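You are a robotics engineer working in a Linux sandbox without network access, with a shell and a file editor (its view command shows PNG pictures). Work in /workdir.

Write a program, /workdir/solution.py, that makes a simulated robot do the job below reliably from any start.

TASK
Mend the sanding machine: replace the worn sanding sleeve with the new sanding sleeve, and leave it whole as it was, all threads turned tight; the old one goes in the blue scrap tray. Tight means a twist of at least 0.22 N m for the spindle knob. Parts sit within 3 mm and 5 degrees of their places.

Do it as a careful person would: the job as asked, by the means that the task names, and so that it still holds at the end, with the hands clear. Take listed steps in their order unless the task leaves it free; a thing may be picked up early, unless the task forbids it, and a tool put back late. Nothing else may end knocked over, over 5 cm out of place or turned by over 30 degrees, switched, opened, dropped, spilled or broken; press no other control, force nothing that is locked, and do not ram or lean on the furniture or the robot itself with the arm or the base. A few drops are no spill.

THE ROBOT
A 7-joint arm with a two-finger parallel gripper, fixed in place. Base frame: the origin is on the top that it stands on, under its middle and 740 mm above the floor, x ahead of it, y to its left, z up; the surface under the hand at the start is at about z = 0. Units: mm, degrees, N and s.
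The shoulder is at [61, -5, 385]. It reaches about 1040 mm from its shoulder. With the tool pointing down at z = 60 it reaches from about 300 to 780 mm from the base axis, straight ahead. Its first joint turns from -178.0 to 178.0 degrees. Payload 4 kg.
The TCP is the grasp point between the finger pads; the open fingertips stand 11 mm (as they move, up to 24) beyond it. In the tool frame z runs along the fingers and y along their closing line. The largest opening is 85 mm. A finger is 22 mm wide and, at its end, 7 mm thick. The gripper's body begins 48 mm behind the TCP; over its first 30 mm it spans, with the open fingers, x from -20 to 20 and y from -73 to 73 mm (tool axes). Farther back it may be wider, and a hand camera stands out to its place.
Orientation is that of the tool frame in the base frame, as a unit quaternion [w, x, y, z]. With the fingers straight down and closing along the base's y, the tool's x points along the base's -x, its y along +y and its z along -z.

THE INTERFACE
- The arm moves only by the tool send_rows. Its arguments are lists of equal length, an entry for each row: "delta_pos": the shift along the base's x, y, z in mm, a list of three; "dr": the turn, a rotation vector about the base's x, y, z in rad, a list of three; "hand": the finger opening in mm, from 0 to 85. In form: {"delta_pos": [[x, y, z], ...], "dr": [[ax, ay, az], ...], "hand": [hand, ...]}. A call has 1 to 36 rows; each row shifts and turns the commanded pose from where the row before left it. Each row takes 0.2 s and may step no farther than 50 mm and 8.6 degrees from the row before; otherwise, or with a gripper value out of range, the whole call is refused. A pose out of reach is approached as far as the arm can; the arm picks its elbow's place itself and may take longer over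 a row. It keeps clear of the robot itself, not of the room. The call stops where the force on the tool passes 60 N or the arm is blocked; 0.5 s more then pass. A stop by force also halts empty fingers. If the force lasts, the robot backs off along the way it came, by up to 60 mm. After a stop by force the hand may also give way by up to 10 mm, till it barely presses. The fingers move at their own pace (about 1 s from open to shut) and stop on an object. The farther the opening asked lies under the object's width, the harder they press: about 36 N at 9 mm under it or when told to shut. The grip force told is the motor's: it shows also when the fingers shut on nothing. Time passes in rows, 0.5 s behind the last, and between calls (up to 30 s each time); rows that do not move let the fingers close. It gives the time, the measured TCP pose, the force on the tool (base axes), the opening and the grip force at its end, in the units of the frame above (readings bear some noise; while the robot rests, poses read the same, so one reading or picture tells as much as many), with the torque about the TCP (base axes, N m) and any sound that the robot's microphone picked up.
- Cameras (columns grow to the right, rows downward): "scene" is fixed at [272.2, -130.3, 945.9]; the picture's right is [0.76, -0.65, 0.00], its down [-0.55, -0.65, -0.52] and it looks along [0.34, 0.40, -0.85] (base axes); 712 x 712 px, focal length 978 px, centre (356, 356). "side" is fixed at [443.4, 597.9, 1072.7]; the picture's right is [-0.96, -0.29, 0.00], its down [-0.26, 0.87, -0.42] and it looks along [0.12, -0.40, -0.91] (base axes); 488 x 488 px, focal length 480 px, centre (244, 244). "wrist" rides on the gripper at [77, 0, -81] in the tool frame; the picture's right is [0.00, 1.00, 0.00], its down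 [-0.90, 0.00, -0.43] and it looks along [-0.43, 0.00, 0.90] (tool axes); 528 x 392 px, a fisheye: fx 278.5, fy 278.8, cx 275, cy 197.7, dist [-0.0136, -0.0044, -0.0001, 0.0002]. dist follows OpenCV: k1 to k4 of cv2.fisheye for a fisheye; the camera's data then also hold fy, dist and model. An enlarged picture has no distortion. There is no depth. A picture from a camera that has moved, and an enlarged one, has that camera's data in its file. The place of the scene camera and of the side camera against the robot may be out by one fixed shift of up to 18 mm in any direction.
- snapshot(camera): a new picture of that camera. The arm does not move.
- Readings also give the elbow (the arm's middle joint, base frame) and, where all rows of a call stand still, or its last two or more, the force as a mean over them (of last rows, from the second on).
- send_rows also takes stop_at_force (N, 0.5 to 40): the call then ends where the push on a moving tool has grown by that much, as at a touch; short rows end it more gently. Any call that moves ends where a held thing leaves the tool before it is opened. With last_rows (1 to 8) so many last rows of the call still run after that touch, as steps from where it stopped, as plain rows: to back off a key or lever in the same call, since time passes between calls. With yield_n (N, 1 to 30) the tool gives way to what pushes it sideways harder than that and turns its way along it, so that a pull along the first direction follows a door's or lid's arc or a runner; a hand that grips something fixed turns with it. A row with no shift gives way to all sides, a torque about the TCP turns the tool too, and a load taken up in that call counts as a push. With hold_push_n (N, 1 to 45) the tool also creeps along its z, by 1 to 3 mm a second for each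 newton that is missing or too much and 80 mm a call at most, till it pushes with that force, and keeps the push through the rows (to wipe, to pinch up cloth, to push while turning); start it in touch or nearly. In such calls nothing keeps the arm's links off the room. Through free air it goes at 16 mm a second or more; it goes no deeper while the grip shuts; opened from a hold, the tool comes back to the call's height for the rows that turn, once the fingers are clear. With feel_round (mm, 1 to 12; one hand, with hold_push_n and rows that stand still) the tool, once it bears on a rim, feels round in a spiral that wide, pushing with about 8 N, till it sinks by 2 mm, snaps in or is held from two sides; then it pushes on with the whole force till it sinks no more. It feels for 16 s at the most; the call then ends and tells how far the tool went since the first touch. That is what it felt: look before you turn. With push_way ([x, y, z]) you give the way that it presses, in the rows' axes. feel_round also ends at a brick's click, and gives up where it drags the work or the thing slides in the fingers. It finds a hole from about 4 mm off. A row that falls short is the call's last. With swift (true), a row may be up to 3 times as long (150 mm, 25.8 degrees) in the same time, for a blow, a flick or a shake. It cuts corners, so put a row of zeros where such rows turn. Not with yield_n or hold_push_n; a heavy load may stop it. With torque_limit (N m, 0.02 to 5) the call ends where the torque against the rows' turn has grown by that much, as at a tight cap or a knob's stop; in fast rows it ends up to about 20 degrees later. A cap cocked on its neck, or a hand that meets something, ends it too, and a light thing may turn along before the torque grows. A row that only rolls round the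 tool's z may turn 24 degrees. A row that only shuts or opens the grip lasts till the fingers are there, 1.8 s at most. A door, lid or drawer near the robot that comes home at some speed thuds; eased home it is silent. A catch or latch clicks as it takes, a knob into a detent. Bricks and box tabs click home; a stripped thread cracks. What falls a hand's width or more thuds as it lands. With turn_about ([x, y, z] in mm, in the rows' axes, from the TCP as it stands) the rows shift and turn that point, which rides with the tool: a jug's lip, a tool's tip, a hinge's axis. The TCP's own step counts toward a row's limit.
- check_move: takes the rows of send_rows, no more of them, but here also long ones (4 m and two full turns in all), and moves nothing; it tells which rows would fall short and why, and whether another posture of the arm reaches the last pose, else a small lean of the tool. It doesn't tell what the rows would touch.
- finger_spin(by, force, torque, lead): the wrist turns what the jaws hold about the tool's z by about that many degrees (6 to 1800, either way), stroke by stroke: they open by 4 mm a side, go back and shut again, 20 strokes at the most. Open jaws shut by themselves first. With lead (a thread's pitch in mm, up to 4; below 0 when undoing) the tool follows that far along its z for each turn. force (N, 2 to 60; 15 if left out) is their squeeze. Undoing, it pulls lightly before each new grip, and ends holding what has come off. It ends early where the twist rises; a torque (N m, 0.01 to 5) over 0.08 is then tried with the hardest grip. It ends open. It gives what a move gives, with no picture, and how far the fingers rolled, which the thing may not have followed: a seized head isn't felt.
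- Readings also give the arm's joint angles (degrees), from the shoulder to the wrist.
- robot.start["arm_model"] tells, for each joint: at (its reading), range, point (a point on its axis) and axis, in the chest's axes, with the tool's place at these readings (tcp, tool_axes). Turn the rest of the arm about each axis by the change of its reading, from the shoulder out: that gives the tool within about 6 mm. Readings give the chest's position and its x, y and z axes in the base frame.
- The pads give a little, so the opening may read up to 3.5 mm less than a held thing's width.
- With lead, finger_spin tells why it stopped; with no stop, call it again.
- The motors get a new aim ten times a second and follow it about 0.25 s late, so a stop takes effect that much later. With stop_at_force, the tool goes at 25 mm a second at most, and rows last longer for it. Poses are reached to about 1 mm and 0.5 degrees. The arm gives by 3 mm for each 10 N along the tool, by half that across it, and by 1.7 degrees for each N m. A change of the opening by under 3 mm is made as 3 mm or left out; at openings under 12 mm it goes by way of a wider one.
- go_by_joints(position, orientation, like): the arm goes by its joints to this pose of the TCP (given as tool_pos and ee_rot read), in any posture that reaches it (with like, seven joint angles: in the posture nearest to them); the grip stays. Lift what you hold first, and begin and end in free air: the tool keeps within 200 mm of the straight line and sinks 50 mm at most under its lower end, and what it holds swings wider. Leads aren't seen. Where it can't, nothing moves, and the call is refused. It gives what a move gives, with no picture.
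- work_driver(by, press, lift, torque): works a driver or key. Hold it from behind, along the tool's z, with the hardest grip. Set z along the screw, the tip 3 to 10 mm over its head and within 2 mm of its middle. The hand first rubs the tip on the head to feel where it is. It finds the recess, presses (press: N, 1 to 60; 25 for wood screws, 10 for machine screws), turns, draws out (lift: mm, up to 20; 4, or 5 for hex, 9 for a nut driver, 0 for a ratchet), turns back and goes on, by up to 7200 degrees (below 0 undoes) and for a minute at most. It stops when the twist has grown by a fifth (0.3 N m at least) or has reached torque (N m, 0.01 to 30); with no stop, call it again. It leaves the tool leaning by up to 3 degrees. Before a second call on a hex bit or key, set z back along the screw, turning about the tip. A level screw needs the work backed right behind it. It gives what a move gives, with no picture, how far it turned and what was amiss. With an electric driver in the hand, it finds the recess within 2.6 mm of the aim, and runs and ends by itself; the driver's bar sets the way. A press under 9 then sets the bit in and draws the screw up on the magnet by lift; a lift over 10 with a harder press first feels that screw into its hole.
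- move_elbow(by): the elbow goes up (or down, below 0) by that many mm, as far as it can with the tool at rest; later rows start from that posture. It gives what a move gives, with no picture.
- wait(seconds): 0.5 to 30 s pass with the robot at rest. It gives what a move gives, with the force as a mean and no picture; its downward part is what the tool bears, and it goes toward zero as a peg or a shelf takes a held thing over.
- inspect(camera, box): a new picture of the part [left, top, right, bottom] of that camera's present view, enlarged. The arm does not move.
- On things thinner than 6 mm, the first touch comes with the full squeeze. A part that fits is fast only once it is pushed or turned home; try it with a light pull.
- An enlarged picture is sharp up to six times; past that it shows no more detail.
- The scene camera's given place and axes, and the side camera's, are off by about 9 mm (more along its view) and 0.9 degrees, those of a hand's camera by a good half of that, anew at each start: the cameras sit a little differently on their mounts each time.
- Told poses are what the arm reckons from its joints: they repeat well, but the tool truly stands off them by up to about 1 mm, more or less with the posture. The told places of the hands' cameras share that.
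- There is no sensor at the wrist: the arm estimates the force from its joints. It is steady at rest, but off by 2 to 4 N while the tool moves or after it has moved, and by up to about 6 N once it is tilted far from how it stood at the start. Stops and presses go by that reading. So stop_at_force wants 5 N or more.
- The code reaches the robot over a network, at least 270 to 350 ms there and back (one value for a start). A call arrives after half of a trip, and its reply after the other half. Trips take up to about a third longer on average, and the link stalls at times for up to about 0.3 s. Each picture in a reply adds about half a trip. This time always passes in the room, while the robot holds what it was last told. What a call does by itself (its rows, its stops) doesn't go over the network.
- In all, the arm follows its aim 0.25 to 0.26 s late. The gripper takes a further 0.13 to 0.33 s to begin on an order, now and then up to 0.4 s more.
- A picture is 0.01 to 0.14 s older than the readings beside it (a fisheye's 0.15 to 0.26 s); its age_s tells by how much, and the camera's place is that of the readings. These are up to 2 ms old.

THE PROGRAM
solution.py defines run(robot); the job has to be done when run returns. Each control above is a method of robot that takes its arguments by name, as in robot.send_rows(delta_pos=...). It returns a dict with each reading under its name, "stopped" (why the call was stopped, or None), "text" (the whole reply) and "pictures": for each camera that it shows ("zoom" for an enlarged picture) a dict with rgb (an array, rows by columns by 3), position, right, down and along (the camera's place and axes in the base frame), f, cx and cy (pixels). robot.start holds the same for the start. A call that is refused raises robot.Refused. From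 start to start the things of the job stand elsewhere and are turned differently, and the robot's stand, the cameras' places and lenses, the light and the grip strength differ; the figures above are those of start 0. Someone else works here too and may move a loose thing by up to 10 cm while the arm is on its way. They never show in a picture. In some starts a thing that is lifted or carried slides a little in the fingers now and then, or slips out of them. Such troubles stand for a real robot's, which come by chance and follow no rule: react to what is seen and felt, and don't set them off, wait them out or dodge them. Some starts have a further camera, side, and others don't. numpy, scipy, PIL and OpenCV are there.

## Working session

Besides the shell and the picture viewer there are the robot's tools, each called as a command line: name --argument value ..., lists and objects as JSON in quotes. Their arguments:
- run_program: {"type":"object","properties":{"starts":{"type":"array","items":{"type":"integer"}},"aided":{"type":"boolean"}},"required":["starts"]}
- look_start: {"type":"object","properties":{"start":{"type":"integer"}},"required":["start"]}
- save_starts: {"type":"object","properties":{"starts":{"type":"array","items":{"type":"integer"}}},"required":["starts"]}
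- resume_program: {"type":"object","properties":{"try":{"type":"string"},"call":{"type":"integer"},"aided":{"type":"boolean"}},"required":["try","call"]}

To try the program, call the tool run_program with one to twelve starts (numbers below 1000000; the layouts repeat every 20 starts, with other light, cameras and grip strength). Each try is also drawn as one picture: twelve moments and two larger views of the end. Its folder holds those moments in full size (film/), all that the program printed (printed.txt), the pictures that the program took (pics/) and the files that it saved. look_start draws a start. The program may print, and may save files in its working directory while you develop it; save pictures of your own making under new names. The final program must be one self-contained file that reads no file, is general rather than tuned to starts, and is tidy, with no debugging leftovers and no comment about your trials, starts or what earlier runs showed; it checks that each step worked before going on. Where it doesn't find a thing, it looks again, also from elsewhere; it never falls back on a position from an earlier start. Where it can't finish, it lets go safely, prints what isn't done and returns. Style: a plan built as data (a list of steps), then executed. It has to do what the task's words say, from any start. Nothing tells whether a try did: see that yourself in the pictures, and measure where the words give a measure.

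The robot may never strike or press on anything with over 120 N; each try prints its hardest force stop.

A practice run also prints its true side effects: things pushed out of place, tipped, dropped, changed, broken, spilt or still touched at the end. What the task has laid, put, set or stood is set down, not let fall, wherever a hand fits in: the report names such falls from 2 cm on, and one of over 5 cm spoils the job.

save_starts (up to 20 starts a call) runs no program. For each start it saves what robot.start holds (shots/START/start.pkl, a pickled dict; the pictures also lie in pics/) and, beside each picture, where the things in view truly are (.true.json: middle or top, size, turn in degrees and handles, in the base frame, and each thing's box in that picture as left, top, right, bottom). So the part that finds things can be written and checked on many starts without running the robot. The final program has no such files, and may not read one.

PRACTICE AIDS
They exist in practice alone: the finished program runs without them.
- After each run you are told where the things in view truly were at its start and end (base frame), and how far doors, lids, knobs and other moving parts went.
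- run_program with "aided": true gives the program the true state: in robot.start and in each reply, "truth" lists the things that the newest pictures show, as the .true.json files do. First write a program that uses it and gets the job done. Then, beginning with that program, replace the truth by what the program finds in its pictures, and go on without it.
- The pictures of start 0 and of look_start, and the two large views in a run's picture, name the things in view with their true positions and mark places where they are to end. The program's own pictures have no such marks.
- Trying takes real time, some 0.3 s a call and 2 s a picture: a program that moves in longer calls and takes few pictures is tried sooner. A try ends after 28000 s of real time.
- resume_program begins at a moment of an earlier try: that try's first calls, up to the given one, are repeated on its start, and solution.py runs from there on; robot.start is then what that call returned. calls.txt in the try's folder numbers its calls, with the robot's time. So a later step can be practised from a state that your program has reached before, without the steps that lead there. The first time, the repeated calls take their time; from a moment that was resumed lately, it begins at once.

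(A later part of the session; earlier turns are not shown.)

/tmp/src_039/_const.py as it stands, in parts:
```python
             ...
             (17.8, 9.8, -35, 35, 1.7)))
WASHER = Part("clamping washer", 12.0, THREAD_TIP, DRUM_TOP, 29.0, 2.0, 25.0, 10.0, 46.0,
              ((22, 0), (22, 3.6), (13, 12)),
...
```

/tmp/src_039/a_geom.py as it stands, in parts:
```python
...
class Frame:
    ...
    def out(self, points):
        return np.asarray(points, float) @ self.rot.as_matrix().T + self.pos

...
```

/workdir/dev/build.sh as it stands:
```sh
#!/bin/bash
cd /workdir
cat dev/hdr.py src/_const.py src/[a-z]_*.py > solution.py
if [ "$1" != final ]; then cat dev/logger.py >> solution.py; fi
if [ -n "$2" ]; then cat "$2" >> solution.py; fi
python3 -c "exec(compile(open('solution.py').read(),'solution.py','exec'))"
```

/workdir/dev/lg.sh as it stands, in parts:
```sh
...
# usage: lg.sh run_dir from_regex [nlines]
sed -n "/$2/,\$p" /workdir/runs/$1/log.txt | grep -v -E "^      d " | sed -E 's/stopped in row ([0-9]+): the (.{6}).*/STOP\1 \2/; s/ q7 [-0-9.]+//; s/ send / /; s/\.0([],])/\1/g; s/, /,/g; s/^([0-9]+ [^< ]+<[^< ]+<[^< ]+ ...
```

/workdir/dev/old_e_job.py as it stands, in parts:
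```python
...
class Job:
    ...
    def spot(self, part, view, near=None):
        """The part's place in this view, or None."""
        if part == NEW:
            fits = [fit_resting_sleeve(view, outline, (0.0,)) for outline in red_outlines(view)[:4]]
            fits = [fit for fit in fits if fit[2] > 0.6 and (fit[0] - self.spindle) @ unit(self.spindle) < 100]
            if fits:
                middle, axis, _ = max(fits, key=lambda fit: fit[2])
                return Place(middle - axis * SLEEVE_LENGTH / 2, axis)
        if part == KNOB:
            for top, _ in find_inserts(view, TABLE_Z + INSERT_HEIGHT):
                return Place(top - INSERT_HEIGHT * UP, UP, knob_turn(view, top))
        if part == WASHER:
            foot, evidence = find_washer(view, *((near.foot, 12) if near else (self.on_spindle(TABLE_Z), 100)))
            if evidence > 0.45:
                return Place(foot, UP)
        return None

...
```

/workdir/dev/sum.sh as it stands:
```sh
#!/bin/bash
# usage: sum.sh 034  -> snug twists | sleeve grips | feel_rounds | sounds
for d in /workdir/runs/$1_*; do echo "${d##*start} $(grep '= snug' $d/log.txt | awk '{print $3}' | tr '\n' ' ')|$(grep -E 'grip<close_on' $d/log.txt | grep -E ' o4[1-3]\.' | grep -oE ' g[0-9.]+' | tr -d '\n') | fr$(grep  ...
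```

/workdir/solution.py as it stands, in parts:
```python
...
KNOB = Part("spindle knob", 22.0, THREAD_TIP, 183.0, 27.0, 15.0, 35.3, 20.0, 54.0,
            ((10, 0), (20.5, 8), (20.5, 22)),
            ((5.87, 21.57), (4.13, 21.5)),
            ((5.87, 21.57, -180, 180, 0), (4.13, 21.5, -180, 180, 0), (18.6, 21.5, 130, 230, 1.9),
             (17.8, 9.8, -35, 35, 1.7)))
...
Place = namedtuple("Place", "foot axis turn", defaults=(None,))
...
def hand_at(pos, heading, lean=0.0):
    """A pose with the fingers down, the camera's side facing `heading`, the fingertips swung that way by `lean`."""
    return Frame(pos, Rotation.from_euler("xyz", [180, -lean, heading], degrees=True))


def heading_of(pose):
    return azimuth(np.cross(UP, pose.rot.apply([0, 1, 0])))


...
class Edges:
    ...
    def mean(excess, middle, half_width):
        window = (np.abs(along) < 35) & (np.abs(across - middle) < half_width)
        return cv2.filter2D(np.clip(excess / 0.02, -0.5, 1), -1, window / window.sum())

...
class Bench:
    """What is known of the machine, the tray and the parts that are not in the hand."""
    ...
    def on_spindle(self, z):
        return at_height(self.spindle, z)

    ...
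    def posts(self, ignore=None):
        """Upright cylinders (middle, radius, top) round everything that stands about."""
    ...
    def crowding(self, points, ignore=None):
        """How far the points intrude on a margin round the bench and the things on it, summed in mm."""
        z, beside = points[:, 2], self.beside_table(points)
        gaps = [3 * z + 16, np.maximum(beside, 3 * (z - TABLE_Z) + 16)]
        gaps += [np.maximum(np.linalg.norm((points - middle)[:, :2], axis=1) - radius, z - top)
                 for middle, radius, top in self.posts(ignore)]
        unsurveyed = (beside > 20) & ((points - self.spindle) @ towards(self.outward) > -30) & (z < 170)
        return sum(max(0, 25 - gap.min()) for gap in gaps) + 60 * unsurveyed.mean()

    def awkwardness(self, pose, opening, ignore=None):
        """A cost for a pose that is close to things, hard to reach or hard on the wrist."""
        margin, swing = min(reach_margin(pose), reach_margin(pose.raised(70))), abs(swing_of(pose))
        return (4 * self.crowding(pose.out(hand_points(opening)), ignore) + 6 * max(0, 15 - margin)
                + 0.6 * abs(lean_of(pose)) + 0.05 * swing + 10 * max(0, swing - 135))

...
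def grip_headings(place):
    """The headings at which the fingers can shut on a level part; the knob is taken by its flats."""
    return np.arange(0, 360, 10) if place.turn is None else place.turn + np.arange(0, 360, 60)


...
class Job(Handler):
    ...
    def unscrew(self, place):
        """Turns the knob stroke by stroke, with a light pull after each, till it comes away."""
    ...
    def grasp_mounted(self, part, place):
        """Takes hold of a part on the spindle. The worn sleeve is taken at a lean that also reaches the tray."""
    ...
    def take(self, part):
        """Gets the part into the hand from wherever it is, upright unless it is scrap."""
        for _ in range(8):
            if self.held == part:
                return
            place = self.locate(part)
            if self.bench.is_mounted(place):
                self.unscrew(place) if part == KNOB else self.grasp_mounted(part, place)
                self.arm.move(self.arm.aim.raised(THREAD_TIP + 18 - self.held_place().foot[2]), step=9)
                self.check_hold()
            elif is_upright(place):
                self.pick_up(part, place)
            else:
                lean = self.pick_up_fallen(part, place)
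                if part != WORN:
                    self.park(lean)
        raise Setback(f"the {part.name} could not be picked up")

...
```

```bash
cd /workdir && python3 - <<'E'
from PIL import Image
d='runs/040_start231/pics/'
ims=[Image.open(d+f'{n}_zoom.png').convert('RGB').resize((500,500)) for n in ('072','136','138','188')]
o=Image.new('RGB',(1000,1000))
for i,m in enumerate(ims): o.paste(m,(500*(i%2),500*(i//2)))
o.save('/tmp/w.png')
E
ls shots | head -3; python3 - <<'E'
import json,glob
f=sorted(glob.glob('/workdir/shots/*/pics/*.true.json'))[0]
for t in (lambda j: j if isinstance(j,list) else j.get('things',j))(json.load(open(f))):
    print(str(t)[:400])
E
```

```text
0
1
10
{'name': 'new sanding sleeve', 'centre': [332.0, 182.0, 38.0], 'size': [44.0, 44.0, 76.0], 'yaw': 134.0, 'tilt': 0, 'foot_top_z': [0.0, 76.0], 'box': [154, 571, 213, 640]}
{'name': 'clamping washer', 'centre': [594.0, 127.0, 170.0], 'size': [44.0, 44.0, 12.0], 'yaw': -135.0, 'tilt': 0, 'foot_top_z': [164.0, 176.0], 'box': [411, 407, 460, 444]}
{'name': 'spindle knob', 'centre': [594.0, 127.0, 187.0], 'size': [41.0, 36.0, 22.0], 'yaw': -135.0, 'tilt': 0, 'foot_top_z': [176.0, 198.0], 'box': [415, 385, 458, 431]}
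{'name': 'worn sanding sleeve', 'centre': [594.0, 127.0, 124.0], 'size': [44.0, 44.0, 76.0], 'yaw': -135.0, 'tilt': 0, 'foot_top_z': [86.0, 162.0], 'box': [408, 425, 458, 480]}
{'name': 'bobbin scrap', 'top': [778.0, 324.0, 4.0], 'size': [124.0, 154.0], 'yaw': -150.0}
```

View /tmp/w.png

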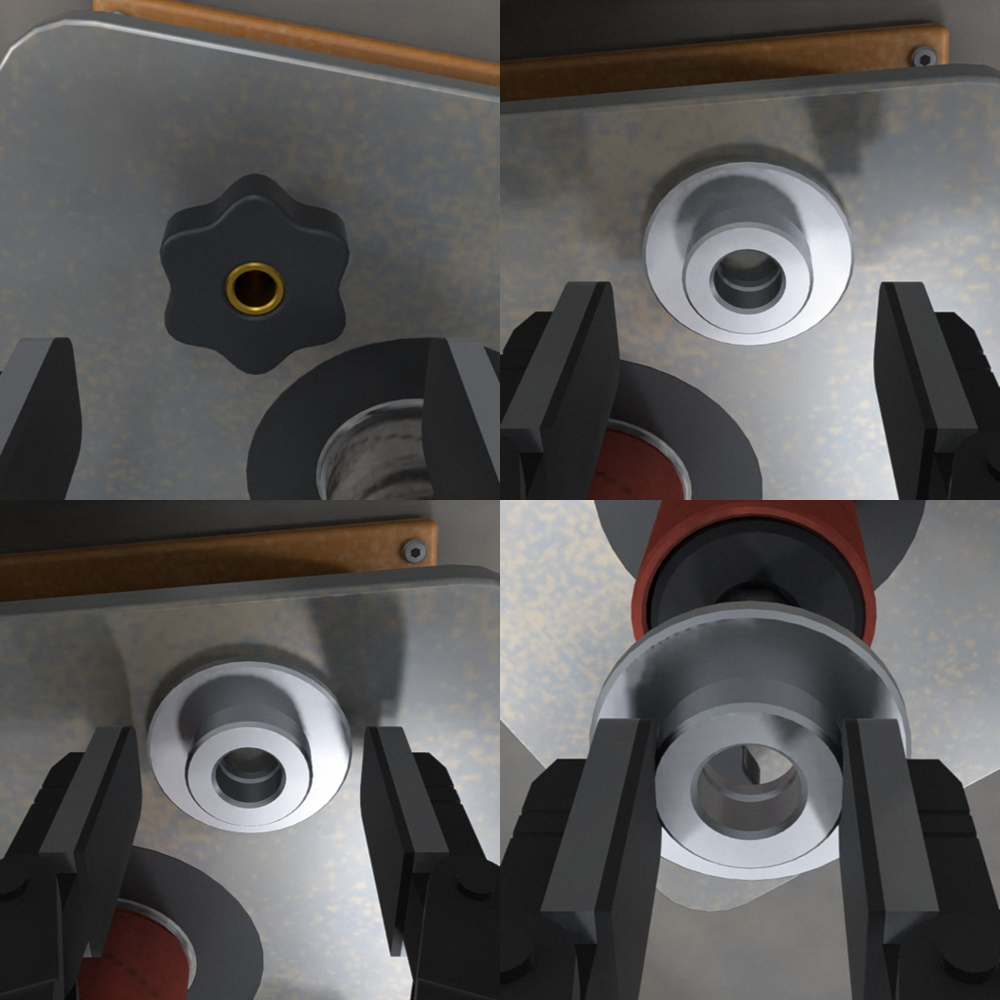

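```bash
cd /workdir && grep -n 'DRUM_TOP, 29.0' src/_const.py && sed -i 's/DRUM_TOP, 29.0, 2.0/DRUM_TOP, 27.5, 2.0/' src/_const.py && dev/build.sh dev && grep -n "clamping washer\"" solution.py
```

```text
35:WASHER = Part("clamping washer", 12.0, THREAD_TIP, DRUM_TOP, 29.0, 2.0, 25.0, 10.0, 46.0,
48:WASHER = Part("clamping washer", 12.0, THREAD_TIP, DRUM_TOP, 27.5, 2.0, 25.0, 10.0, 46.0,
```

run_program --starts '[230,231,234,220,211,227]' --aided true

```text
start 230: the program ran to its end; ended at 446 s after 200 calls; force stops 0; side effects: none; picture: runs/041_start230/film.png
truly, at the start (base frame, mm): new sanding sleeve middle [243.0, -151.0, 38.0], turned 33.0 degrees; clamping washer middle [410.0, -280.0, 170.0], turned -180.0 degrees; spindle knob middle [410.0, -280.0, 187.0], turned -180.0 degrees; worn sanding sleeve middle [410.0, -280.0, 124.0], turned 180.0 degrees; bobbin scrap top [636.0, -234.0, 4.0], turned 176.0 degrees
truly, at the end (base frame, mm): new sanding sleeve middle [411.0, -280.0, 124.0], turned 59.0 degrees; clamping washer middle [410.0, -280.0, 170.0], turned 149.0 degrees; spindle knob middle [410.0, -280.0, 187.0], turned -129.0 degrees; worn sanding sleeve middle [637.0, -233.0, 42.0], turned -156.0 degrees; bobbin scrap top [636.0, -234.0, 4.0], turned 176.0 degrees; walnut cross rail middle [115.0, -250.0, 9.0], turned -90.0 degrees; sanding machine leaflet middle [591.0, -497.0, 133.0], turned -178.0 degrees; long maple rail middle [45.0, -265.0, 9.0], turned -90.0 degrees; blue scrap tray middle [636.0, -234.0, 18.0], turned 176.0 degrees
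Done.

start 231: the program ran to its end; ended at 494 s after 214 calls; force stops 0; side effects: none; picture: runs/041_start231/film.png
truly, at the start (base frame, mm): new sanding sleeve middle [381.0, -60.0, 38.0], turned 38.0 degrees; clamping washer middle [488.0, 92.0, 170.0], turned -135.0 degrees; spindle knob middle [488.0, 92.0, 187.0], turned -135.0 degrees; worn sanding sleeve middle [488.0, 92.0, 124.0], turned -135.0 degrees; bobbin scrap top [602.0, 283.0, 4.0], turned -126.0 degrees
truly, at the end (base frame, mm): new sanding sleeve middle [488.0, 91.0, 124.0], turned 44.0 degrees; clamping washer middle [488.0, 91.0, 170.0], turned 155.0 degrees; spindle knob middle [488.0, 92.0, 187.0], turned 157.0 degrees; worn sanding sleeve middle [603.0, 284.0, 42.0], turned -101.0 degrees; bobbin scrap top [602.0, 283.0, 4.0], turned -126.0 degrees; sanding machine leaflet middle [744.0, 70.0, 133.0], turned -127.0 degrees; walnut cross rail middle [258.0, -96.0, 9.0], turned -45.0 degrees; blue scrap tray middle [602.0, 283.0, 18.0], turned -126.0 degrees
Done.

start 234: the program ran to its end; ended at 473 s after 200 calls; force stops 0; side effects: none; picture: runs/041_start234/film.png
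truly, at the start (base frame, mm): new sanding sleeve middle [281.0, 227.0, 38.0], turned -36.0 degrees; clamping washer middle [523.0, 127.0, 170.0], turned -135.0 degrees; spindle knob middle [523.0, 127.0, 187.0], turned -135.0 degrees; worn sanding sleeve middle [523.0, 127.0, 124.0], turned -135.0 degrees; bobbin scrap top [672.0, 308.0, 4.0], turned -134.0 degrees
truly, at the end (base frame, mm): new sanding sleeve middle [524.0, 128.0, 124.0], turned -63.0 degrees; clamping washer middle [524.0, 127.0, 170.0], turned -105.0 degrees; spindle knob middle [523.0, 127.0, 187.0], turned -82.0 degrees; worn sanding sleeve middle [673.0, 308.0, 42.0], turned -124.0 degrees; bobbin scrap top [673.0, 308.0, 4.0], turned -134.0 degrees; walnut cross rail middle [293.0, -60.0, 9.0], turned -45.0 degrees; sanding machine leaflet middle [799.0, 116.0, 133.0], turned -133.0 degrees; long maple rail middle [255.0, -120.0, 9.0], turned -45.0 degrees; blue scrap tray middle [673.0, 308.0, 18.0], turned -134.0 degrees
put the clamping washer back: the part slipped out of the fingers
Done.

start 220: the program ran to its end; ended at 465 s after 203 calls; force stops 0; side effects: none; picture: runs/041_start220/film.png
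truly, at the start (base frame, mm): new sanding sleeve middle [332.0, 182.0, 38.0], turned 134.0 degrees; clamping washer middle [594.0, 127.0, 170.0], turned -135.0 degrees; spindle knob middle [594.0, 127.0, 187.0], turned -135.0 degrees; worn sanding sleeve middle [594.0, 127.0, 124.0], turned -135.0 degrees; bobbin scrap top [778.0, 324.0, 4.0], turned -150.0 degrees; walnut cross rail middle [364.0, -60.0, 9.0], turned -45.0 degrees; long maple rail middle [325.0, -120.0, 9.0], turned -45.0 degrees
truly, at the end (base frame, mm): new sanding sleeve middle [594.0, 128.0, 124.0], turned 116.0 degrees; clamping washer middle [594.0, 127.0, 170.0], turned -169.0 degrees; spindle knob middle [594.0, 127.0, 187.0], turned -77.0 degrees; worn sanding sleeve middle [779.0, 324.0, 42.0], turned -124.0 degrees; bobbin scrap top [779.0, 324.0, 4.0], turned -150.0 degrees; walnut cross rail middle [364.0, -60.0, 9.0], turned -45.0 degrees; long maple rail middle [325.0, -120.0, 9.0], turned -45.0 degrees
Done.

start 211: the program ran to its end; ended at 457 s after 194 calls; force stops 0; side effects: none; picture: runs/041_start211/film.png
truly, at the start (base frame, mm): new sanding sleeve middle [381.0, -60.0, 38.0], turned 38.0 degrees; clamping washer middle [488.0, 92.0, 170.0], turned -135.0 degrees; spindle knob middle [488.0, 92.0, 187.0], turned -135.0 degrees; worn sanding sleeve middle [488.0, 92.0, 124.0], turned -135.0 degrees; bobbin scrap top [602.0, 284.0, 4.0], turned -126.0 degrees
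truly, at the end (base frame, mm): new sanding sleeve middle [489.0, 92.0, 124.0], turned 40.0 degrees; clamping washer middle [488.0, 92.0, 170.0], turned -113.0 degrees; spindle knob middle [488.0, 92.0, 187.0], turned -85.0 degrees; worn sanding sleeve middle [603.0, 284.0, 42.0], turned -101.0 degrees; bobbin scrap top [603.0, 284.0, 4.0], turned -126.0 degrees; walnut cross rail middle [258.0, -95.0, 9.0], turned -45.0 degrees; blue scrap tray middle [603.0, 284.0, 18.0], turned -126.0 degrees; sanding machine leaflet middle [744.0, 70.0, 133.0], turned -127.0 degrees
Done.

start 227: the program ran to its end; ended at 479 s after 215 calls; force stops 0; side effects: none; picture: runs/041_start227/film.png
truly, at the start (base frame, mm): new sanding sleeve middle [306.0, 141.0, 38.0], turned 150.0 degrees; clamping washer middle [488.0, 92.0, 170.0], turned -135.0 degrees; spindle knob middle [488.0, 92.0, 187.0], turned -135.0 degrees; worn sanding sleeve middle [488.0, 92.0, 124.0], turned -135.0 degrees; bobbin scrap top [632.0, 283.0, 4.0], turned -131.0 degrees; walnut cross rail middle [258.0, -96.0, 9.0], turned -45.0 degrees
truly, at the end (base frame, mm): new sanding sleeve middle [488.0, 92.0, 124.0], turned -179.0 degrees; clamping washer middle [488.0, 92.0, 170.0], turned -167.0 degrees; spindle knob middle [488.0, 92.0, 187.0], turned -81.0 degrees; worn sanding sleeve middle [634.0, 283.0, 42.0], turned -111.0 degrees; bobbin scrap top [632.0, 283.0, 4.0], turned -131.0 degrees; walnut cross rail middle [258.0, -96.0, 9.0], turned -45.0 degrees; blue scrap tray middle [632.0, 283.0, 18.0], turned -131.0 degrees; sanding machine leaflet middle [795.0, 112.0, 133.0], turned -134.0 degrees
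Done.
```

```bash
cd /workdir && dev/sum.sh 041; for d in runs/041_*; do echo == $d; python3 - $d <<'E'
import sys,re
rows=[l for l in open(sys.argv[1]+'/log.txt').read().split('\n') if not l.startswith('      d ')]
on=False; out=[]
for l in rows:
    m=re.match(r'(\d+) (\w+) (\S+) t\S+ (\[.*?\]).* F(\[.*?\]).* o([\d.]+) g([\d.]+)',l)
    if m:
        o,g=float(m[6]),float(m[7])
        if 'close_on' in m[3] and 22<o<28: on=True; out.append(f'\n  {m[1]} z{eval(m[4])[2]} Fz{eval(m[5])[2]} o{o} g{g}:')
        elif g<3: 
            if on and 'left the' in l: out.append('LEFT')
            on=False
    m=re.match(r'\s+T clamping.* rel (\[.*\])',l)
    if m and on: out.append(str(eval(m[1])[2]))
    m=re.match(r'\s+= fit_held \[\[\[(.*?)\].*, ([\d.]+)\]$',l)
    if m and on: out.append(f'<{m[1].split(",")[2]} e{m[2]}>')
print(' '.join(out))
E
done
```

```text
211 0.02 -0.1 0.53 | g26.4 g16.3 g16.8 | fr0 | s1 | 
220 0.02 0.03 0.01 0.48 | g20.5 g21.3 | fr0 | s1 | 
227 0.03 0.01 0.02 0.5 | g18.1 g18.8 | fr0 | s2 | 
230 0.07 0.02 0.03 0.59 | g17.2 g17.3 | fr0 | s1 | 
231 0.7 | g17.6 g17.9 g30.8 | fr0 | s4 | 
234 0.02 0.55 | g16.1 g17.1 | fr0 | s2 | 
== runs/041_start211

  57 z191.9 Fz2.1 o24.8 g27.6: 21.7 22.7 < 27.76 e0.78> 21.8 23.5 22.9 23.0 23.0 
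  113 z112.0 Fz0.7 o26.0 g27.7: 21.7 22.2 21.6 < 27.61 e0.79> 21.5 22.1 21.9
== runs/041_start220

  58 z191.8 Fz2.4 o24.8 g37.7: 21.6 21.6 < 27.4 e0.78> 21.4 22.1 21.6 21.5 
  114 z112.3 Fz1.5 o24.8 g37.0: 22.4 22.6 22.2 < 27.8 e0.76> 21.7 21.9 22.2
== runs/041_start227

  57 z191.7 Fz3.4 o24.8 g31.7: 22.1 < 27.06 e0.75> 22.0 21.9 21.7 22.0 
  122 z111.5 Fz2.8 o25.2 g31.9: 21.5 21.8 21.8 22.2 21.2 < 26.91 e0.75> 21.4 21.6 21.9
== runs/041_start230

  57 z192.5 Fz-0.2 o24.8 g37.4: 22.7 < 28.53 e0.74> 22.8 22.3 22.5 22.4 
  111 z112.2 Fz-1.6 o25.6 g36.3: 22.9 22.0 22.8 21.8 < 28.34 e0.74> 22.3 22.6 22.4
== runs/041_start231

  57 z191.9 Fz4.1 o24.7 g30.8: 22.2 < 28.15 e0.76> 21.3 22.2 22.2 22.0 
  121 z112.0 Fz4.3 o24.7 g30.9: 21.8 22.1 21.5 < 28.0 e0.76> 22.1 21.9 22.0
== runs/041_start234

  62 z191.9 Fz1.2 o24.8 g44.4: 21.8 < 27.84 e0.77> 22.2 21.5 22.3 22.0 
  116 z111.9 Fz2.2 o24.8 g44.7: LEFT 
  131 z111.6 Fz3.6 o26.0 g45.0: 21.9 21.7 22.2 21.2 < 27.97 e0.77> 21.6 21.6 21.9
```

```bash
cd /workdir && n=$(grep -n '!!' runs/041_start234/log.txt | head -1 | cut -d: -f1); sed -n "$((n-22)),$((n+30))p" runs/041_start234/log.txt | grep -v -E "^      d " | sed -E 's/ q7 [-0-9.]+//; s/ send / /; s/\.0([],])/\1/g; s/, /,/g; s/^([0-9]+ [^< ]+<[^< ]+<[^< ]+)<[^ ]*/\1/' | cut -c1-200
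```

```text
108 move<travel<see_spindle t266.1 [524.4,128,233.3] sw-0 l0 F[1.6,-0.6,0.4] M0.1 o64.4 g0.1
109 move<travel<see_spindle t267.6 [567.5,137.7,261.8] sw-0 l0 F[0.6,-0.4,-0.2] M0.08 o85.2 g0.0
110 insp look<see_spindle<find_mounted<search<locate<mount
    = all [('spin',[189.5,0.06]),('clam',[161,0.24]),('new ',[83.75,0.58])] drum [162.75,0.63]
    = height_on_spindle [83.75,0.58]
111 move<travel<pick_up t270.7 [542.3,52.3,233.2] sw-56 l-0 F[0.9,0.3,0.2] M0.19 o46.4 g0.0
112 move<travel<pick_up t272.2 [543.3,52.3,131.8] sw-55 l0 F[1.8,0.1,1] M0.01 o46.4 g0.0
113 insp look<spot<look_at<pick_up<take
    = spot [[0.79,[[542.41,51.82,84],[0,0,1],None]]]
114 feel<reach_round<pick_up t274.8 [542.1,51.4,111.7] sw-55 l0 F[1.7,-0.2,0.4] M0.1 o46.4 g0.1
115 insp look<spot<look_at<pick_up<take
    = spot [[0.79,[[542.71,51.92,84],[0,0,1],None]]]
116 grip<close_on<pick_up t277.2 [542.8,51.6,111.9] sw-55 l0 F[2.4,0.1,2.2] M0.18 o24.8 g44.7
117 move<travel<line_up t278.7 [542,50.9,240.8] sw-55 l0 F[1.8,-0.3,1.1] M0.16 o10.4 g0.0 stopped in row 3: the held thing left the tool; the commanded pose is now the measured one
      T clamping washer [543,50,90] yaw 166.0 tilt 0
!! put the clamping washer back: the part slipped out of the fingers
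118 grip<recover t280.4 [542.3,51.1,241] sw-55 l-0 F[1.8,-0.5,0.9] M0.16 o30.4 g0.0
119 move<recover t281.5 [542.4,51.2,260.3] sw-55 l0 F[1.7,-0.8,0.1] M0.04 o30.4 g0.1
120 move<travel<look_down_on t284.4 [503.2,63.4,330.5] sw0 l25 F[1.4,-1.1,0.3] M0.11 o85.2 g0.0
121 insp look<spot<search<locate<mount
    = spot [[0.74,[[542.59,50.09,84],[0,0,1],None]]]
122 move<travel<look_down_on t287.2 [450,-5.2,289.4] sw0 l25 F[0.5,-1.2,1.7] M0.26 o85.2 g0.2
123 insp look<spot<confirm<search
    = spot [[0.66,[[543.49,50.19,84],[0,0,1],None]]]
124 move<travel<look_down_on t289.6 [584.8,25.7,290] sw0 l25 F[0.3,-1.2,0.2] M0.16 o85.2 g0.1
125 insp look<spot<confirm<search
    = spot [[0.78,[[543.09,50.79,84],[0,0,1],None]]]
    = confirm [[543.09,50.79,84],[0,0,1],None]
126 move<travel<pick_up t293.6 [542.3,50.6,232.9] sw-75 l-0 F[0.5,-1,-0.6] M0.04 o46.0 g0.0
127 move<travel<pick_up t295.1 [543.5,50.9,131.6] sw-75 l-0 F[1.2,-0.9,0.8] M0.16 o46.0 g0.0
128 insp look<spot<look_at<pick_up<take
    = spot [[0.72,[[543.59,49.59,84],[0,0,1],None]]]
129 feel<reach_round<pick_up t297.7 [542.5,50,110.8] sw-75 l-0 F[1,-0.7,1.2] M0.13 o46.0 g0.1
130 insp look<spot<look_at<pick_up<take
    = spot [[0.69,[[542.99,49.89,84],[0,0,1],None]]]
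131 grip<close_on<pick_up t300.0 [543,49.7,111.6] sw-75 l-0 F[0.4,-0.9,3.6] M0.1 o26.0 g45.0
132 move<travel<line_up t301.5 [543.2,49.3,239.9] sw-75 l-0 F[2.4,1.1,-0.2] M0.2 o26.0 g45.1
```

```bash
cd /workdir && for r in 032 034 040 041; do echo -n "$r: "; grep -hE "grip<close_on" runs/${r}_*/log.txt | grep -oE " o2[3-8]\.[0-9]" | sort | uniq -c | tr '\n' ' '; echo; done
```

```text
032:       9  o24.8       2  o25.0       1  o25.1       4  o25.2       1  o25.3       2  o25.6       2  o25.7       1  o25.9       2  o26.1 
034:       1  o24.7       7  o24.8       1  o24.9       1  o25.0       2  o25.2       2  o25.3       1  o25.4       4  o25.5       3  o25.6       2  o26.0 
040:       3  o24.7       3  o24.8       1  o25.2 
041:       2  o24.7       7  o24.8       1  o25.2       1  o25.6       2  o26.0 
```

```bash
cd /workdir && n=$(grep -n 'pick_up_fallen' runs/041_start231/log.txt | head -1 | cut -d: -f1); grep -n "T spindle" runs/041_start231/log.txt | cut -c1-110 | sed -n '12,60p' | awk 'NR%2==0'; sed -n "$((n-42)),$((n+50))p" runs/041_start231/log.txt | grep -v -E "^      d " | sed -E 's/ q7 [-0-9.]+//; s/ send / /; s/\.0([],])/\1/g; s/, /,/g; s/^([0-9]+ [^< ]+<[^< ]+<[^< ]+)<[^ ]*/\1/' | cut -c1-170
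```

```text
114:      T spindle knob [411.0, 97.0, 106.0] yaw 86.0 tilt 1 rel [-0.2, -0.8, 20.0]
120:      T spindle knob [411.0, 97.0, 95.0] yaw 86.0 tilt 1 rel [-0.2, -0.4, 20.0]
292:      T spindle knob [409.0, 96.0, 98.0] yaw 99.0 tilt 50
365:      T spindle knob [409.0, 96.0, 167.0] yaw 99.0 tilt 50 rel [-4.4, -0.2, 15.1]
372:      T spindle knob [426.0, 37.0, 219.0] yaw 92.0 tilt 45 rel [-4.9, -0.1, 14.5]
378:      T spindle knob [430.0, 42.0, 97.0] yaw 85.0 tilt 20 rel [-4.5, -0.2, 15.3]
417:      T spindle knob [427.0, 38.0, 224.0] yaw 84.0 tilt 0 rel [-0.1, 0.4, 15.9]
423:      T spindle knob [487.0, 91.0, 216.0] yaw -170.0 tilt 4 rel [-1.7, 0.2, 16.2]
433:      T spindle knob [487.0, 91.0, 206.0] yaw -169.0 tilt 0 rel [-1.7, -0.3, 16.5]
464:      T spindle knob [488.0, 92.0, 192.0] yaw -20.0 tilt 0 rel [0.5, -0.2, 16.9]
470:      T spindle knob [488.0, 92.0, 191.0] yaw 41.0 tilt 0 rel [-0.5, -0.2, 16.3]
480:      T spindle knob [488.0, 92.0, 189.0] yaw 160.0 tilt 0 rel [-0.5, 0.0, 15.8]
490:      T spindle knob [488.0, 92.0, 187.0] yaw -79.0 tilt 0 rel [0.1, -0.2, 14.7]
128 move<line_up<mount t285.8 [487.6,90,222.9] sw0 l2 F[-0.3,0.7,2.5] M-0.16 o24.7 g30.9
      T clamping washer [488,90,201] yaw 155.0 tilt 2 rel [-0.3,0.1,21.9]
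    = line_up [487.99,91.4,84]
129 feel<lower<slide_home t288.8 [487.4,91.5,192] sw-0 l2 F[0.2,0.8,1.5] M-0.14 o24.7 g30.9 stopped in row 10: the force on the tool changed by as much as was asked; the 
      T clamping washer [488,91,170] yaw 155.0 tilt 1 rel [-0.3,0.6,22]
130 feel<lower<slide_home t290.2 [487.5,91.5,192] sw-0 l2 F[-0.4,0.5,1.8] M-0.14 o24.7 g30.9 stopped in row 2: the force on the tool changed by as much as was asked; the 
    = lower -0.01
131 grip<let_go<mount t291.6 [487.9,90.5,192.1] sw0 l2 F[-0.4,-0.1,2] M-0.2 o46.0 g0.2
      T clamping washer [488,91,170] yaw 155.0 tilt 0 rel [-0.6,-0.5,22.1]
132 move<let_go<mount t292.7 [487.9,90.6,232.2] sw0 l2 F[-0.6,1.4,0.8] M-0.24 o46.0 g0.0
133 move<travel<see_spindle t293.9 [532.2,99.8,262.2] sw0 l0 F[-0.9,0.6,-0.2] M-0.11 o84.7 g0.0
134 insp look<see_spindle<find_mounted<search<locate<mount
    = all [('spin',[191,0.06]),('clam',[164.75,0.7]),('new ',[92.5,0.79])] drum [161,0.27]
    = height_on_spindle [164.75,0.7]
135 move<travel<pick_up t298.5 [409.9,96.4,233.2] sw132 l-0 F[-0.7,-0.1,1.1] M-0.07 o54.0 g0.1
136 move<travel<pick_up t299.9 [410.5,96.7,141.9] sw132 l-0 F[-1.4,0.1,1.7] M-0.09 o54.0 g0.0
137 insp look<spot<look_at<pick_up<take
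    = spot []
138 move<travel<look_down_on t302.0 [410.7,96.5,232.8] sw132 l-0 F[-0.2,-0.4,0.7] M0.01 o54.0 g0.1
139 move<travel<look_down_on t306.8 [454.1,83.9,329.6] sw0 l25 F[-1.9,-0.1,-0.2] M0.1 o84.7 g0.1
140 insp look<spot<search<locate<take
    = spot [[1.22,[[405.14,88.05,92.54],[0.37,0.64,0.67],None]]]
141 move<travel<look_down_on t309.6 [329.5,144.8,290.2] sw0 l18 F[0.1,0.6,-0.9] M0.14 o84.7 g0.2
142 insp look<spot<confirm<search
    = spot [[1.26,[[405.39,88.3,92.54],[0.37,0.64,0.67],None]]]
143 move<travel<look_down_on t312.1 [307.1,22.4,290.7] sw0 l11 F[-1.3,0.4,1.5] M-0.03 o84.7 g0.0
144 insp look<spot<confirm<search
    = spot [[1.21,[[405.19,87.54,92.54],[0.37,0.64,0.67],None]]]
    = confirm [[405.39,88.3,92.54],[0.37,0.64,0.67],None]
145 move<travel<reach_round t315.8 [408,92.9,232.7] sw47 l30 F[-1.4,0.4,1] M-0.17 o66.1 g0.0
146 move<travel<reach_round t317.0 [408.6,92.6,182.2] sw47 l30 F[-1.3,-0.2,0.5] M0.0 o66.1 g0.1
147 feel<reach_round<pick_up_fallen t320.7 [408.2,92.9,113.1] sw47 l30 F[-1.6,0.1,1.4] M-0.1 o66.1 g0.0
148 grip<close_on<pick_up_fallen t322.3 [408.1,92.9,113.1] sw47 l30 F[-1.6,-0.1,1.9] M-0.09 o41.0 g30.8
      T spindle knob [410,96,98] yaw 99.0 tilt 50 rel [-4.4,0.1,14.9]
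149 move<pick_up_fallen<take t324.7 [407.3,92.6,182.3] sw47 l30 F[0.3,0.8,0.1] M-0.11 o41.0 g31.0
      T spindle knob [409,96,167] yaw 99.0 tilt 50 rel [-4.4,-0.2,15.1]
    = pick_up_fallen 60.0
150 move<travel<park t326.2 [407,92.4,234.1] sw47 l30 F[0,0.2,-0.4] M-0.26 o41.0 g30.6
      T spindle knob [409,95,219] yaw 99.0 tilt 50 rel [-4.8,0.4,14.7]
151 move<travel<park t327.4 [423.7,33.4,233.7] sw51 l35 F[-0.2,1,-0.2] M-0.06 o41.0 g30.8
      T spindle knob [426,37,219] yaw 92.0 tilt 45 rel [-4.9,-0.1,14.5]
152 move<travel<park t329.2 [424.2,32.5,118.9] sw51 l60 F[-0.6,-0.2,-0.9] M-0.17 o41.0 g31.0
      T spindle knob [430,41,108] yaw 85.0 tilt 20 rel [-4.3,-0.1,14.4]
153 feel<lower<park t331.8 [424,32.8,108.5] sw51 l60 F[-0.5,-0.6,1.8] M-0.06 o41.0 g31.0 stopped in row 8: the force on the tool changed by as much as was asked; the comm
      T spindle knob [430,42,97] yaw 85.0 tilt 20 rel [-4.5,-0.2,15.3]
154 feel<lower<park t333.3 [423.8,33,108.4] sw51 l60 F[-0.4,0.2,0.6] M-0.06 o41.0 g31.0 stopped in row 4: the force on the tool changed by as much as was asked; the comma
    = lower 0.83
155 grip<let_go<park t334.8 [423.8,33,108.4] sw51 l60 F[-0.6,0.3,-0.3] M-0.08 o61.6 g0.1
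      T spindle knob [427,38,95] yaw 83.0 tilt 0 rel [-8.6,-0.2,11.8]
156 move<let_go<park t336.0 [423.5,34.1,178.7] sw51 l60 F[-1.6,0,-0.8] M-0.36 o61.6 g0.1
157 face<travel<look_down_on t338.1 [423.4,34,379.7] sw51 l35 F[-0.6,0.1,-0.6] M0.07 o61.6 g0.0
158 go_b face<travel<look_down_on<search<park<take t343.9 [478.6,38.2,399.2] sw-0 l25 F[-1.5,-0.1,-0.1] M0.02 o61.6 g0.0
159 move<travel<look_down_on t345.2 [463.7,29.4,329] sw0 l25 F[-1.1,0.1,1.3] M0.02 o85.1 g0.0
160 insp look<spot<search<park<take
    = spot [[1.43,[[426.32,38.29,84],[0,0,1],23]]]
161 move<travel<look_down_on t349.2 [289.8,53.2,290.6] sw-0 l9 F[-0.8,0.2,-0.2] M0.02 o85.1 g0.1
162 insp look<spot<confirm<search
    = spot [[1.46,[[427.13,37.76,84],[0,0,1],24]]]
163 move<travel<look_down_on t351.7 [404.7,-37.4,290.4] sw0 l24 F[-1.7,1.2,-0.3] M-0.08 o85.1 g0.0
164 insp look<spot<confirm<search
    = spot [[1.4,[[427.24,37.81,84],[0,0,1],24]]]
    = confirm [[427.13,37.76,84],[0,0,1],24]
165 move<travel<pick_up t356.4 [426.9,38.7,232.8] sw-101 l0 F[-0.7,-0.3,0.4] M-0.11 o54.3 g0.0
```

```bash
cd /workdir && sed -n "108,300p" runs/041_start231/log.txt | grep -v -E "^      d |= all|= height_on|insp|= cover|= tray" | sed -E 's/ q7 [-0-9.]+//; s/ send / /; s/\.0([],])/\1/g; s/, /,/g; s/^([0-9]+ [^< ]+<[^< ]+<[^< ]+)<[^ ]*/\1/; s/stopped in row ([0-9]+).*/STOP\1/' | cut -c1-140
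```

```text
      T spindle knob [487,92,225] yaw 101.0 tilt 0 rel [0.9,-0.2,18.2]
46 move<travel<park t151.2 [409.9,97.9,242.4] sw132 l-0 F[-0.4,1.1,1.4] M-0.21 o35.7 g27.0
      T spindle knob [409,98,222] yaw 86.0 tilt 1 rel [0.8,-0.4,20.4]
47 move<travel<park t152.7 [411.2,97.8,126] sw132 l-0 F[-0.9,1,0.8] M-0.01 o35.7 g31.1
      T spindle knob [411,97,106] yaw 86.0 tilt 1 rel [-0.2,-0.8,20]
48 feel<lower<park t155.2 [410.7,97.6,115] sw132 l-0 F[-1.8,1.3,2.5] M0.02 o35.7 g31.1 STOP8
      T spindle knob [410,97,95] yaw 86.0 tilt 1 rel [0.3,-0.8,20]
49 feel<lower<park t156.7 [410.9,97.5,115] sw132 l-0 F[-1.6,0.4,2.4] M0.0 o35.7 g30.8 STOP3
      T spindle knob [411,97,95] yaw 86.0 tilt 1 rel [-0.2,-0.4,20]
    = lower 1.72
50 grip<let_go<park t158.3 [410.9,97.6,115] sw132 l-0 F[-1.7,0.9,1.6] M0.0 o55.5 g0.1
      T spindle knob [410,97,95] yaw 86.0 tilt 0 rel [0.5,-1,20]
51 move<let_go<park t159.3 [410.7,97.9,160.7] sw132 l-0 F[-1.4,-0.3,0] M-0.05 o55.5 g0.0
    = spot [[0.74,[[410.23,96.94,84],[0,0,1],25]]]
53 move<travel<reach_round t161.2 [410.7,97.1,232.5] sw132 l-0 F[-2.5,1,-0.2] M-0.09 o55.5 g0.2
54 move<travel<reach_round t165.4 [487.7,91,232.4] sw-0 l-0 F[-0.5,0.6,1.1] M0.03 o45.6 g0.1
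55 move<travel<reach_round t166.5 [487.1,91.2,211.8] sw-0 l-0 F[0,0.4,2.9] M-0.16 o45.6 g0.1
56 feel<reach_round<grasp_mounted t168.3 [487.9,91.4,191.6] sw-0 l-0 F[0.1,0.8,2.1] M0.03 o45.6 g0.1
57 grip<close_on<grasp_mounted t169.9 [487.9,91.6,191.9] sw-0 l-0 F[-0.1,1.4,4.1] M0.02 o24.7 g30.8
58 move<take<put_aside t171.9 [487.5,90.9,235.2] sw-0 l-0 F[-0.9,-0.2,0.4] M-0.09 o24.7 g30.9
      T clamping washer [488,91,213] yaw -134.0 tilt 0 rel [0.6,0,22.2]
      T rubber drum [488,92,125] yaw -134.0 tilt 0
    = fit_held [[[-0.22,-0.84,28.15],[0.02,0.02,-1],None],0.76]
    = measure_hold True hand [[-0.22,-0.84,28.15],[0.02,0.02,-1],None]
60 move<travel<park t173.9 [488.5,91.7,241.3] sw-0 l-0 F[-1.1,-0.1,0.7] M-0.03 o24.7 g31.3
      T clamping washer [489,91,220] yaw -134.0 tilt 0 rel [0.4,0.8,21.3]
61 move<travel<park t176.3 [474.3,167.6,241.2] sw51 l1 F[-0.5,0.9,0] M0.04 o24.7 g31.1
      T clamping washer [474,168,219] yaw -73.0 tilt 1 rel [-0.1,-0.4,22.2]
62 move<travel<park t177.8 [474.5,166.9,124.2] sw51 l1 F[-1.5,2,1.8] M-0.12 o24.7 g30.6
      T clamping washer [475,167,102] yaw -74.0 tilt 1 rel [-0.1,0.5,22.2]
63 feel<lower<park t180.5 [474.3,167.5,112] sw51 l1 F[-1.3,0.3,1.6] M-0.21 o24.7 g31.1 STOP9
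      T clamping washer [474,168,90] yaw -74.0 tilt 0 rel [-0,-0.4,22]
64 feel<lower<park t182.0 [474.4,167.5,112] sw51 l1 F[-1.4,0.4,0.9] M-0.21 o24.7 g31.3 STOP3
    = lower -0.5
65 grip<let_go<park t183.4 [474.4,167.5,112] sw51 l1 F[-1.2,0.2,0.4] M-0.21 o46.0 g0.2
      T clamping washer [475,168,90] yaw -74.0 tilt 0 rel [0.3,0.4,22]
66 move<let_go<park t184.7 [474.4,167.3,157.4] sw51 l1 F[-1.1,0,-0.4] M-0.17 o46.0 g0.0
    = spot [[0.62,[[474.76,167.57,84],[0,0,1],None]]]
68 move<travel<reach_round t186.5 [474.6,167.5,232.8] sw51 l1 F[-1.4,0.9,-0.4] M-0.12 o46.0 g0.0
69 move<travel<reach_round t189.3 [487.4,90.8,232.9] sw-0 l25 F[-1.7,0.8,0.6] M0.07 o63.8 g0.0
70 move<travel<reach_round t190.4 [487.4,91.5,197.8] sw-0 l25 F[0.2,1.1,1.2] M-0.05 o63.8 g0.0
71 feel<reach_round<grasp_mounted t193.2 [487.8,91,150.2] sw-0 l25 F[-0.1,0.5,1.1] M-0.02 o63.8 g0.1
      T clamping washer [439,135,90] yaw -74.0 tilt 0
72 grip<close_on<grasp_mounted t195.4 [487.7,91.4,150.6] sw-0 l25 F[-0.2,0.8,1.1] M-0.02 o42.2 g17.6
      T worn sanding sleeve [488,91,124] yaw -135.0 tilt 0 rel [-11,0.5,24.2]
73 move<take<scrap t199.1 [487.4,91.6,273.3] sw-0 l25 F[-0.9,0.7,-0.8] M-0.09 o42.2 g17.7
      T worn sanding sleeve [488,92,246] yaw -135.0 tilt 0 rel [-10.9,-0.3,25]
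74 move<travel<scrap t200.1 [487,91.8,277] sw-0 l25 F[-0.3,1,-1.3] M0.0 o42.2 g17.7
      T worn sanding sleeve [488,92,250] yaw -135.0 tilt 0 rel [-10.5,0,24.9]
75 move<travel<scrap t202.3 [602.1,283.3,277.8] sw20 l25 F[-2,-0.2,-1.3] M-0.01 o42.2 g17.7
      T worn sanding sleeve [603,284,251] yaw -101.0 tilt 0 rel [-10.4,0.1,24.7]
76 move<travel<scrap t203.7 [601.8,283.6,178] sw20 l25 F[-1.1,1,0.8] M0.05 o42.2 g18.1
      T worn sanding sleeve [602,284,151] yaw -101.0 tilt 0 rel [-11,-0.1,24.6]
77 snap look<scrap
78 move<scrap t205.9 [602,283.8,82.5] sw20 l25 F[-2.4,-0.4,0.7] M-0.12 o42.2 g17.6
      T worn sanding sleeve [602,284,56] yaw -101.0 tilt 0 rel [-11.1,-0.1,24.1]
79 feel<lower<scrap t208.9 [602.6,283.5,68.7] sw20 l25 F[-1.7,-0.5,2.6] M-0.15 o42.2 g17.3 STOP10
      T worn sanding sleeve [603,284,42] yaw -101.0 tilt 0 rel [-10.7,-0,24.5]
80 feel<lower<scrap t210.7 [602.5,283.4,68.7] sw20 l25 F[-1.6,-0.2,1.7] M-0.14 o42.2 g17.9 STOP4
    = lower 0.1
81 grip<let_go<scrap t212.3 [602.4,283.3,68.7] sw20 l25 F[-1.3,0.1,1.2] M-0.16 o64.2 g0.0
82 move<let_go<scrap t213.7 [601.5,283,138.9] sw20 l25 F[-1.1,0.8,0.2] M-0.04 o64.2 g0.0
83 move<travel<look_down_on t215.2 [601.8,283.5,232.8] sw20 l25 F[-1.3,-0.5,0.1] M0.02 o64.2 g0.1
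84 move<travel<look_down_on t216.8 [570,267.8,330.5] sw0 l25 F[-2.3,0.3,-0.5] M-0.12 o85.1 g0.1
85 snap look<find_tray<find_scrapped<search<locate<scrap
      T rubber drum [488,91,125] yaw -135.0 tilt 0
    = find_tray [[602.05,283.7,0],53.7]
87 move<travel<pick_up t220.9 [381.4,-60.6,232.9] sw19 l0 F[-1.1,0.7,0.8] M-0.08 o64.2 g0.1
88 move<travel<pick_up t222.3 [381.3,-60.7,111.8] sw19 l-0 F[-0.2,1.2,2.2] M-0.07 o64.2 g0.1
    = spot [[1,[[381.3,-60.33,0],[0,0,1],None]]]
90 feel<reach_round<pick_up t225.7 [381.5,-60.3,64.8] sw19 l0 F[-0.9,0.3,2.1] M-0.08 o64.2 g0.1
91 grip<close_on<pick_up t228.3 [381.6,-60.2,64.8] sw19 l0 F[-0.8,0.6,2.8] M-0.07 o42.6 g17.9
92 move<travel<line_up t230.3 [380.8,-60,277.7] sw19 l0 F[-1,-0.2,0.4] M-0.14 o42.6 g18.1
      T new sanding sleeve [380,-60,251] yaw 39.0 tilt 0 rel [-0.8,-0.1,26.7]
93 move<travel<line_up t232.9 [488.9,90.6,278.1] sw0 l0 F[-1.1,-1.5,0.3] M0.0 o42.6 g17.7
      T new sanding sleeve [488,90,251] yaw 39.0 tilt 0 rel [-1.2,0.4,27.1]
94 move<travel<line_up t233.9 [487.9,90.8,269.6] sw0 l0 F[-0.8,1.5,0.5] M0.07 o42.6 g17.8
      T new sanding sleeve [488,90,243] yaw 39.0 tilt 0 rel [-0.2,0.7,26.6]
    = fit_held [[[-0.64,-0.62,65.19],[-0,0,-1],None],0.82]
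    = measure_hold True hand [[-0.64,-0.62,65.19],[-0,0,-1],None]
97 move<line_up<mount t237.8 [488.9,91.3,239.4] sw0 l0 F[0.5,0.9,1.7] M0.17 o42.2 g16.9
      T new sanding sleeve [487,91,211] yaw 43.0 tilt 0 rel [-2,-0.1,28.4]
98 move<line_up<mount t238.8 [489.2,91.7,234.4] sw0 l0 F[-0.4,1.3,1] M0.16 o42.2 g17.0
      T new sanding sleeve [488,91,206] yaw 44.0 tilt 0 rel [-1.4,0.5,28.4]
    = line_up [488.17,91.39,84]
99 feel<lower<slide_home t244.3 [489.4,91.3,152.3] sw0 l0 F[-0.2,0.4,1.8] M0.03 o42.2 g16.6 STOP23
      T new sanding sleeve [488,91,124] yaw 44.0 tilt 0 rel [-1.5,-0,28.3]
100 feel<lower<slide_home t245.7 [489.4,91.4,152.3] sw0 l0 F[-0.2,0.7,1.6] M0.03 o42.2 g16.2 STOP2
    = lower 1.11
101 grip<let_go<mount t247.3 [489.5,91.3,152.2] sw0 l0 F[-0.2,0.5,1.4] M0.04 o64.2 g0.1
102 move<let_go<mount t248.5 [489.1,91.4,192.2] sw0 l0 F[0.1,-0.4,-0.7] M-0.2 o64.2 g0.1
103 move<travel<see_spindle t249.5 [488.9,91.4,232.9] sw0 l0 F[-0.7,0.4,0.7] M-0.06 o64.2 g0.2
104 move<travel<see_spindle t250.8 [532.8,99.9,261.6] sw0 l0 F[-1.4,-0.2,1] M-0.12 o85.1 g0.1
106 move<travel<pick_up t253.8 [474.7,167.3,233] sw51 l0 F[0.7,0.1,0.7] M-0.11 o46.4 g0.0
107 move<travel<pick_up t255.2 [474.4,167.5,131.5] sw51 l-0 F[-0.1,-0.1,1.5] M-0.07 o46.4 g0.0
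    = spot []
109 move<travel<look_down_on t257.3 [474.8,167.2,233.3] sw50 l0 F[-1.4,0.4,-0.7] M0.01 o46.4 g0.1
110 move<travel<look_down_on t260.2 [443.4,139.2,330.4] sw0 l25 F[-0.1,1.3,-0.5] M-0.1 o85.1 g0.1
    = spot [[0.73,[[439.13,134.22,84],[0,0,1],None]]]
112 move<travel<look_down_on t262.8 [423.8,197.8,289.7] sw-0 l25 F[-1,0.2,0] M0.14 o85.1 g0.1
    = spot [[0.55,[[438.73,134.72,84],[0,0,1],None]]]
114 move<travel<look_down_on t265.0 [310.3,92.8,290.4] sw0 l13 F[-0.5,1.1,0.2] M-0.03 o85.1 g0.1
    = spot [[0.61,[[439.23,134.12,84],[0,0,1],None]]]
    = confirm [[439.23,134.12,84],[0,0,1],None]
116 move<travel<pick_up t269.9 [439.5,135.3,232.9] sw123 l0 F[-2.6,0,0] M-0.15 o46.4 g0.2
117 move<travel<pick_up t271.3 [439.1,134,131.5] sw123 l0 F[-0.3,0.3,1.8] M-0.16 o46.4 g0.0
    = spot [[0.65,[[439.33,134.62,84],[0,0,1],None]]]
119 feel<reach_round<pick_up t273.7 [439.7,136,113.3] sw123 l0 F[-0.4,0.9,5.9] M-0.1 o46.4 g0.1
      T spindle knob [409,96,98] yaw 99.0 tilt 50
    = spot [[0.64,[[439.43,134.72,84],[0,0,1],None]]]
121 grip<close_on<pick_up t275.9 [439,134.8,112] sw123 l0 F[-1.2,0.9,4.3] M-0.12 o24.7 g30.9
122 move<travel<line_up t277.3 [438.8,134.6,240.8] sw123 l0 F[-0.4,0.4,0] M-0.07 o24.7 g30.9
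      T clamping washer [439,134,219] yaw -76.0 tilt 0 rel [-0.6,-0.3,21.8]
```

```bash
cd /workdir && grep -n "max(0, 25 - gap.min())" src/*.py && python3 - <<'E'
import glob
for f in glob.glob('src/*.py'):
    s=open(f).read(); t=s
    t=t.replace('''        """How far the points intrude on a margin round the bench and the things on it, summed in mm."""''',
                '''        """How far the points intrude on a margin round the bench and the things on it; a touch weighs most."""''')
    t=t.replace("        return sum(max(0, 25 - gap.min()) for gap in gaps) + 60 * unsurveyed.mean()",
                "        return sum(max(0, 25 - gap) + 5 * max(0, 6 - gap) for gap in map(np.min, gaps)) + 60 * unsurveyed.mean()")
    t=t.replace('''                self.unscrew(place) if part == KNOB else self.grasp_mounted(part, place)
''','''                if part == KNOB:
                    self.unscrew(place)
                else:
                    self.grasp_mounted(part, place)
''')
    if t!=s: open(f,'w').write(t); print('changed',f)
E
dev/build.sh final && python3 - <<'E'
import numpy as np, importlib.util
def load(p):
    sp=importlib.util.spec_from_file_location('m',p); m=importlib.util.module_from_spec(sp); sp.loader.exec_module(m); return m
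old,new=load('/tmp/final_039.py'),load('/workdir/solution.py')
rng=np.random.default_rng(0)
def trial(m,sp,knob,wash,part):
    b=m.Bench(); b.spindle=np.array(sp,float); b.table_turn=45; b.tray=(np.array([sp[0]+114,sp[1]+192,0.]),50)
    b.places={m.KNOB:m.Place(np.array([*knob,84.]),m.UP,25.),m.WASHER:m.Place(np.array([*wash,84.]),m.UP),m.NEW:m.Place(b.on_spindle(86),m.UP)}
    P=m.WASHER; pl=b.places[P]
    g=min((m.hand_at(pl.foot+P.grip*m.UP,h,0) for h in m.grip_headings(pl)),key=lambda p:b.awkwardness(p,P.clear,P))
    half=P.clear/2
    boxes=[((-11,11),(half,half+8),(-12,22)),((-14,14),(half,half+28),(-45,-15)),((-20,20),(0,73),(-78,-48))]
    pts=np.vstack([np.stack(np.meshgrid(*[np.linspace(a,c,9) for a,c in bx]),-1).reshape(-1,3) for bx in boxes]); pts=g.out(np.vstack([pts,pts*[1,-1,1]]))
    gaps=[np.maximum(np.linalg.norm((pts-mid)[:,:2],axis=1)-r,pts[:,2]-top).min() for mid,r,top in b.posts(P)]
    return round(m.heading_of(g)),round(gaps[3],1),round(min(gaps[0],gaps[1],gaps[4]),1)
for m in (old,new): print(trial(m,(488,91.5,0),(410,97),(439,135),0))
res=[]
while len(res)<300:
    w=np.array([488,91.5])+rng.uniform(-110,110,2)
    if np.linalg.norm(w-[410,97])<45 or np.linalg.norm(w-[488,91.5])<48 or np.linalg.norm(w-[410,97])>80: continue
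    res.append([trial(m,(488,91.5,0),(410,97),w,0) for m in (old,new)])
r=np.array(res)
for i,n in enumerate(('old','new')): print(n,'knob touched',(r[:,i,1]<1).mean().round(3),'spindle touched',(r[:,i,2]<1).mean().round(3))
E
```

```text
src/e_bench.py:72:        return sum(max(0, 25 - gap.min()) for gap in gaps) + 60 * unsurveyed.mean()
changed src/f_job.py
changed src/e_bench.py
(140, np.float64(-3.7), np.float64(23.5))
(140, np.float64(-3.7), np.float64(23.5))
old knob touched 0.06 spindle touched 0.007
new knob touched 0.033 spindle touched 0.0
```

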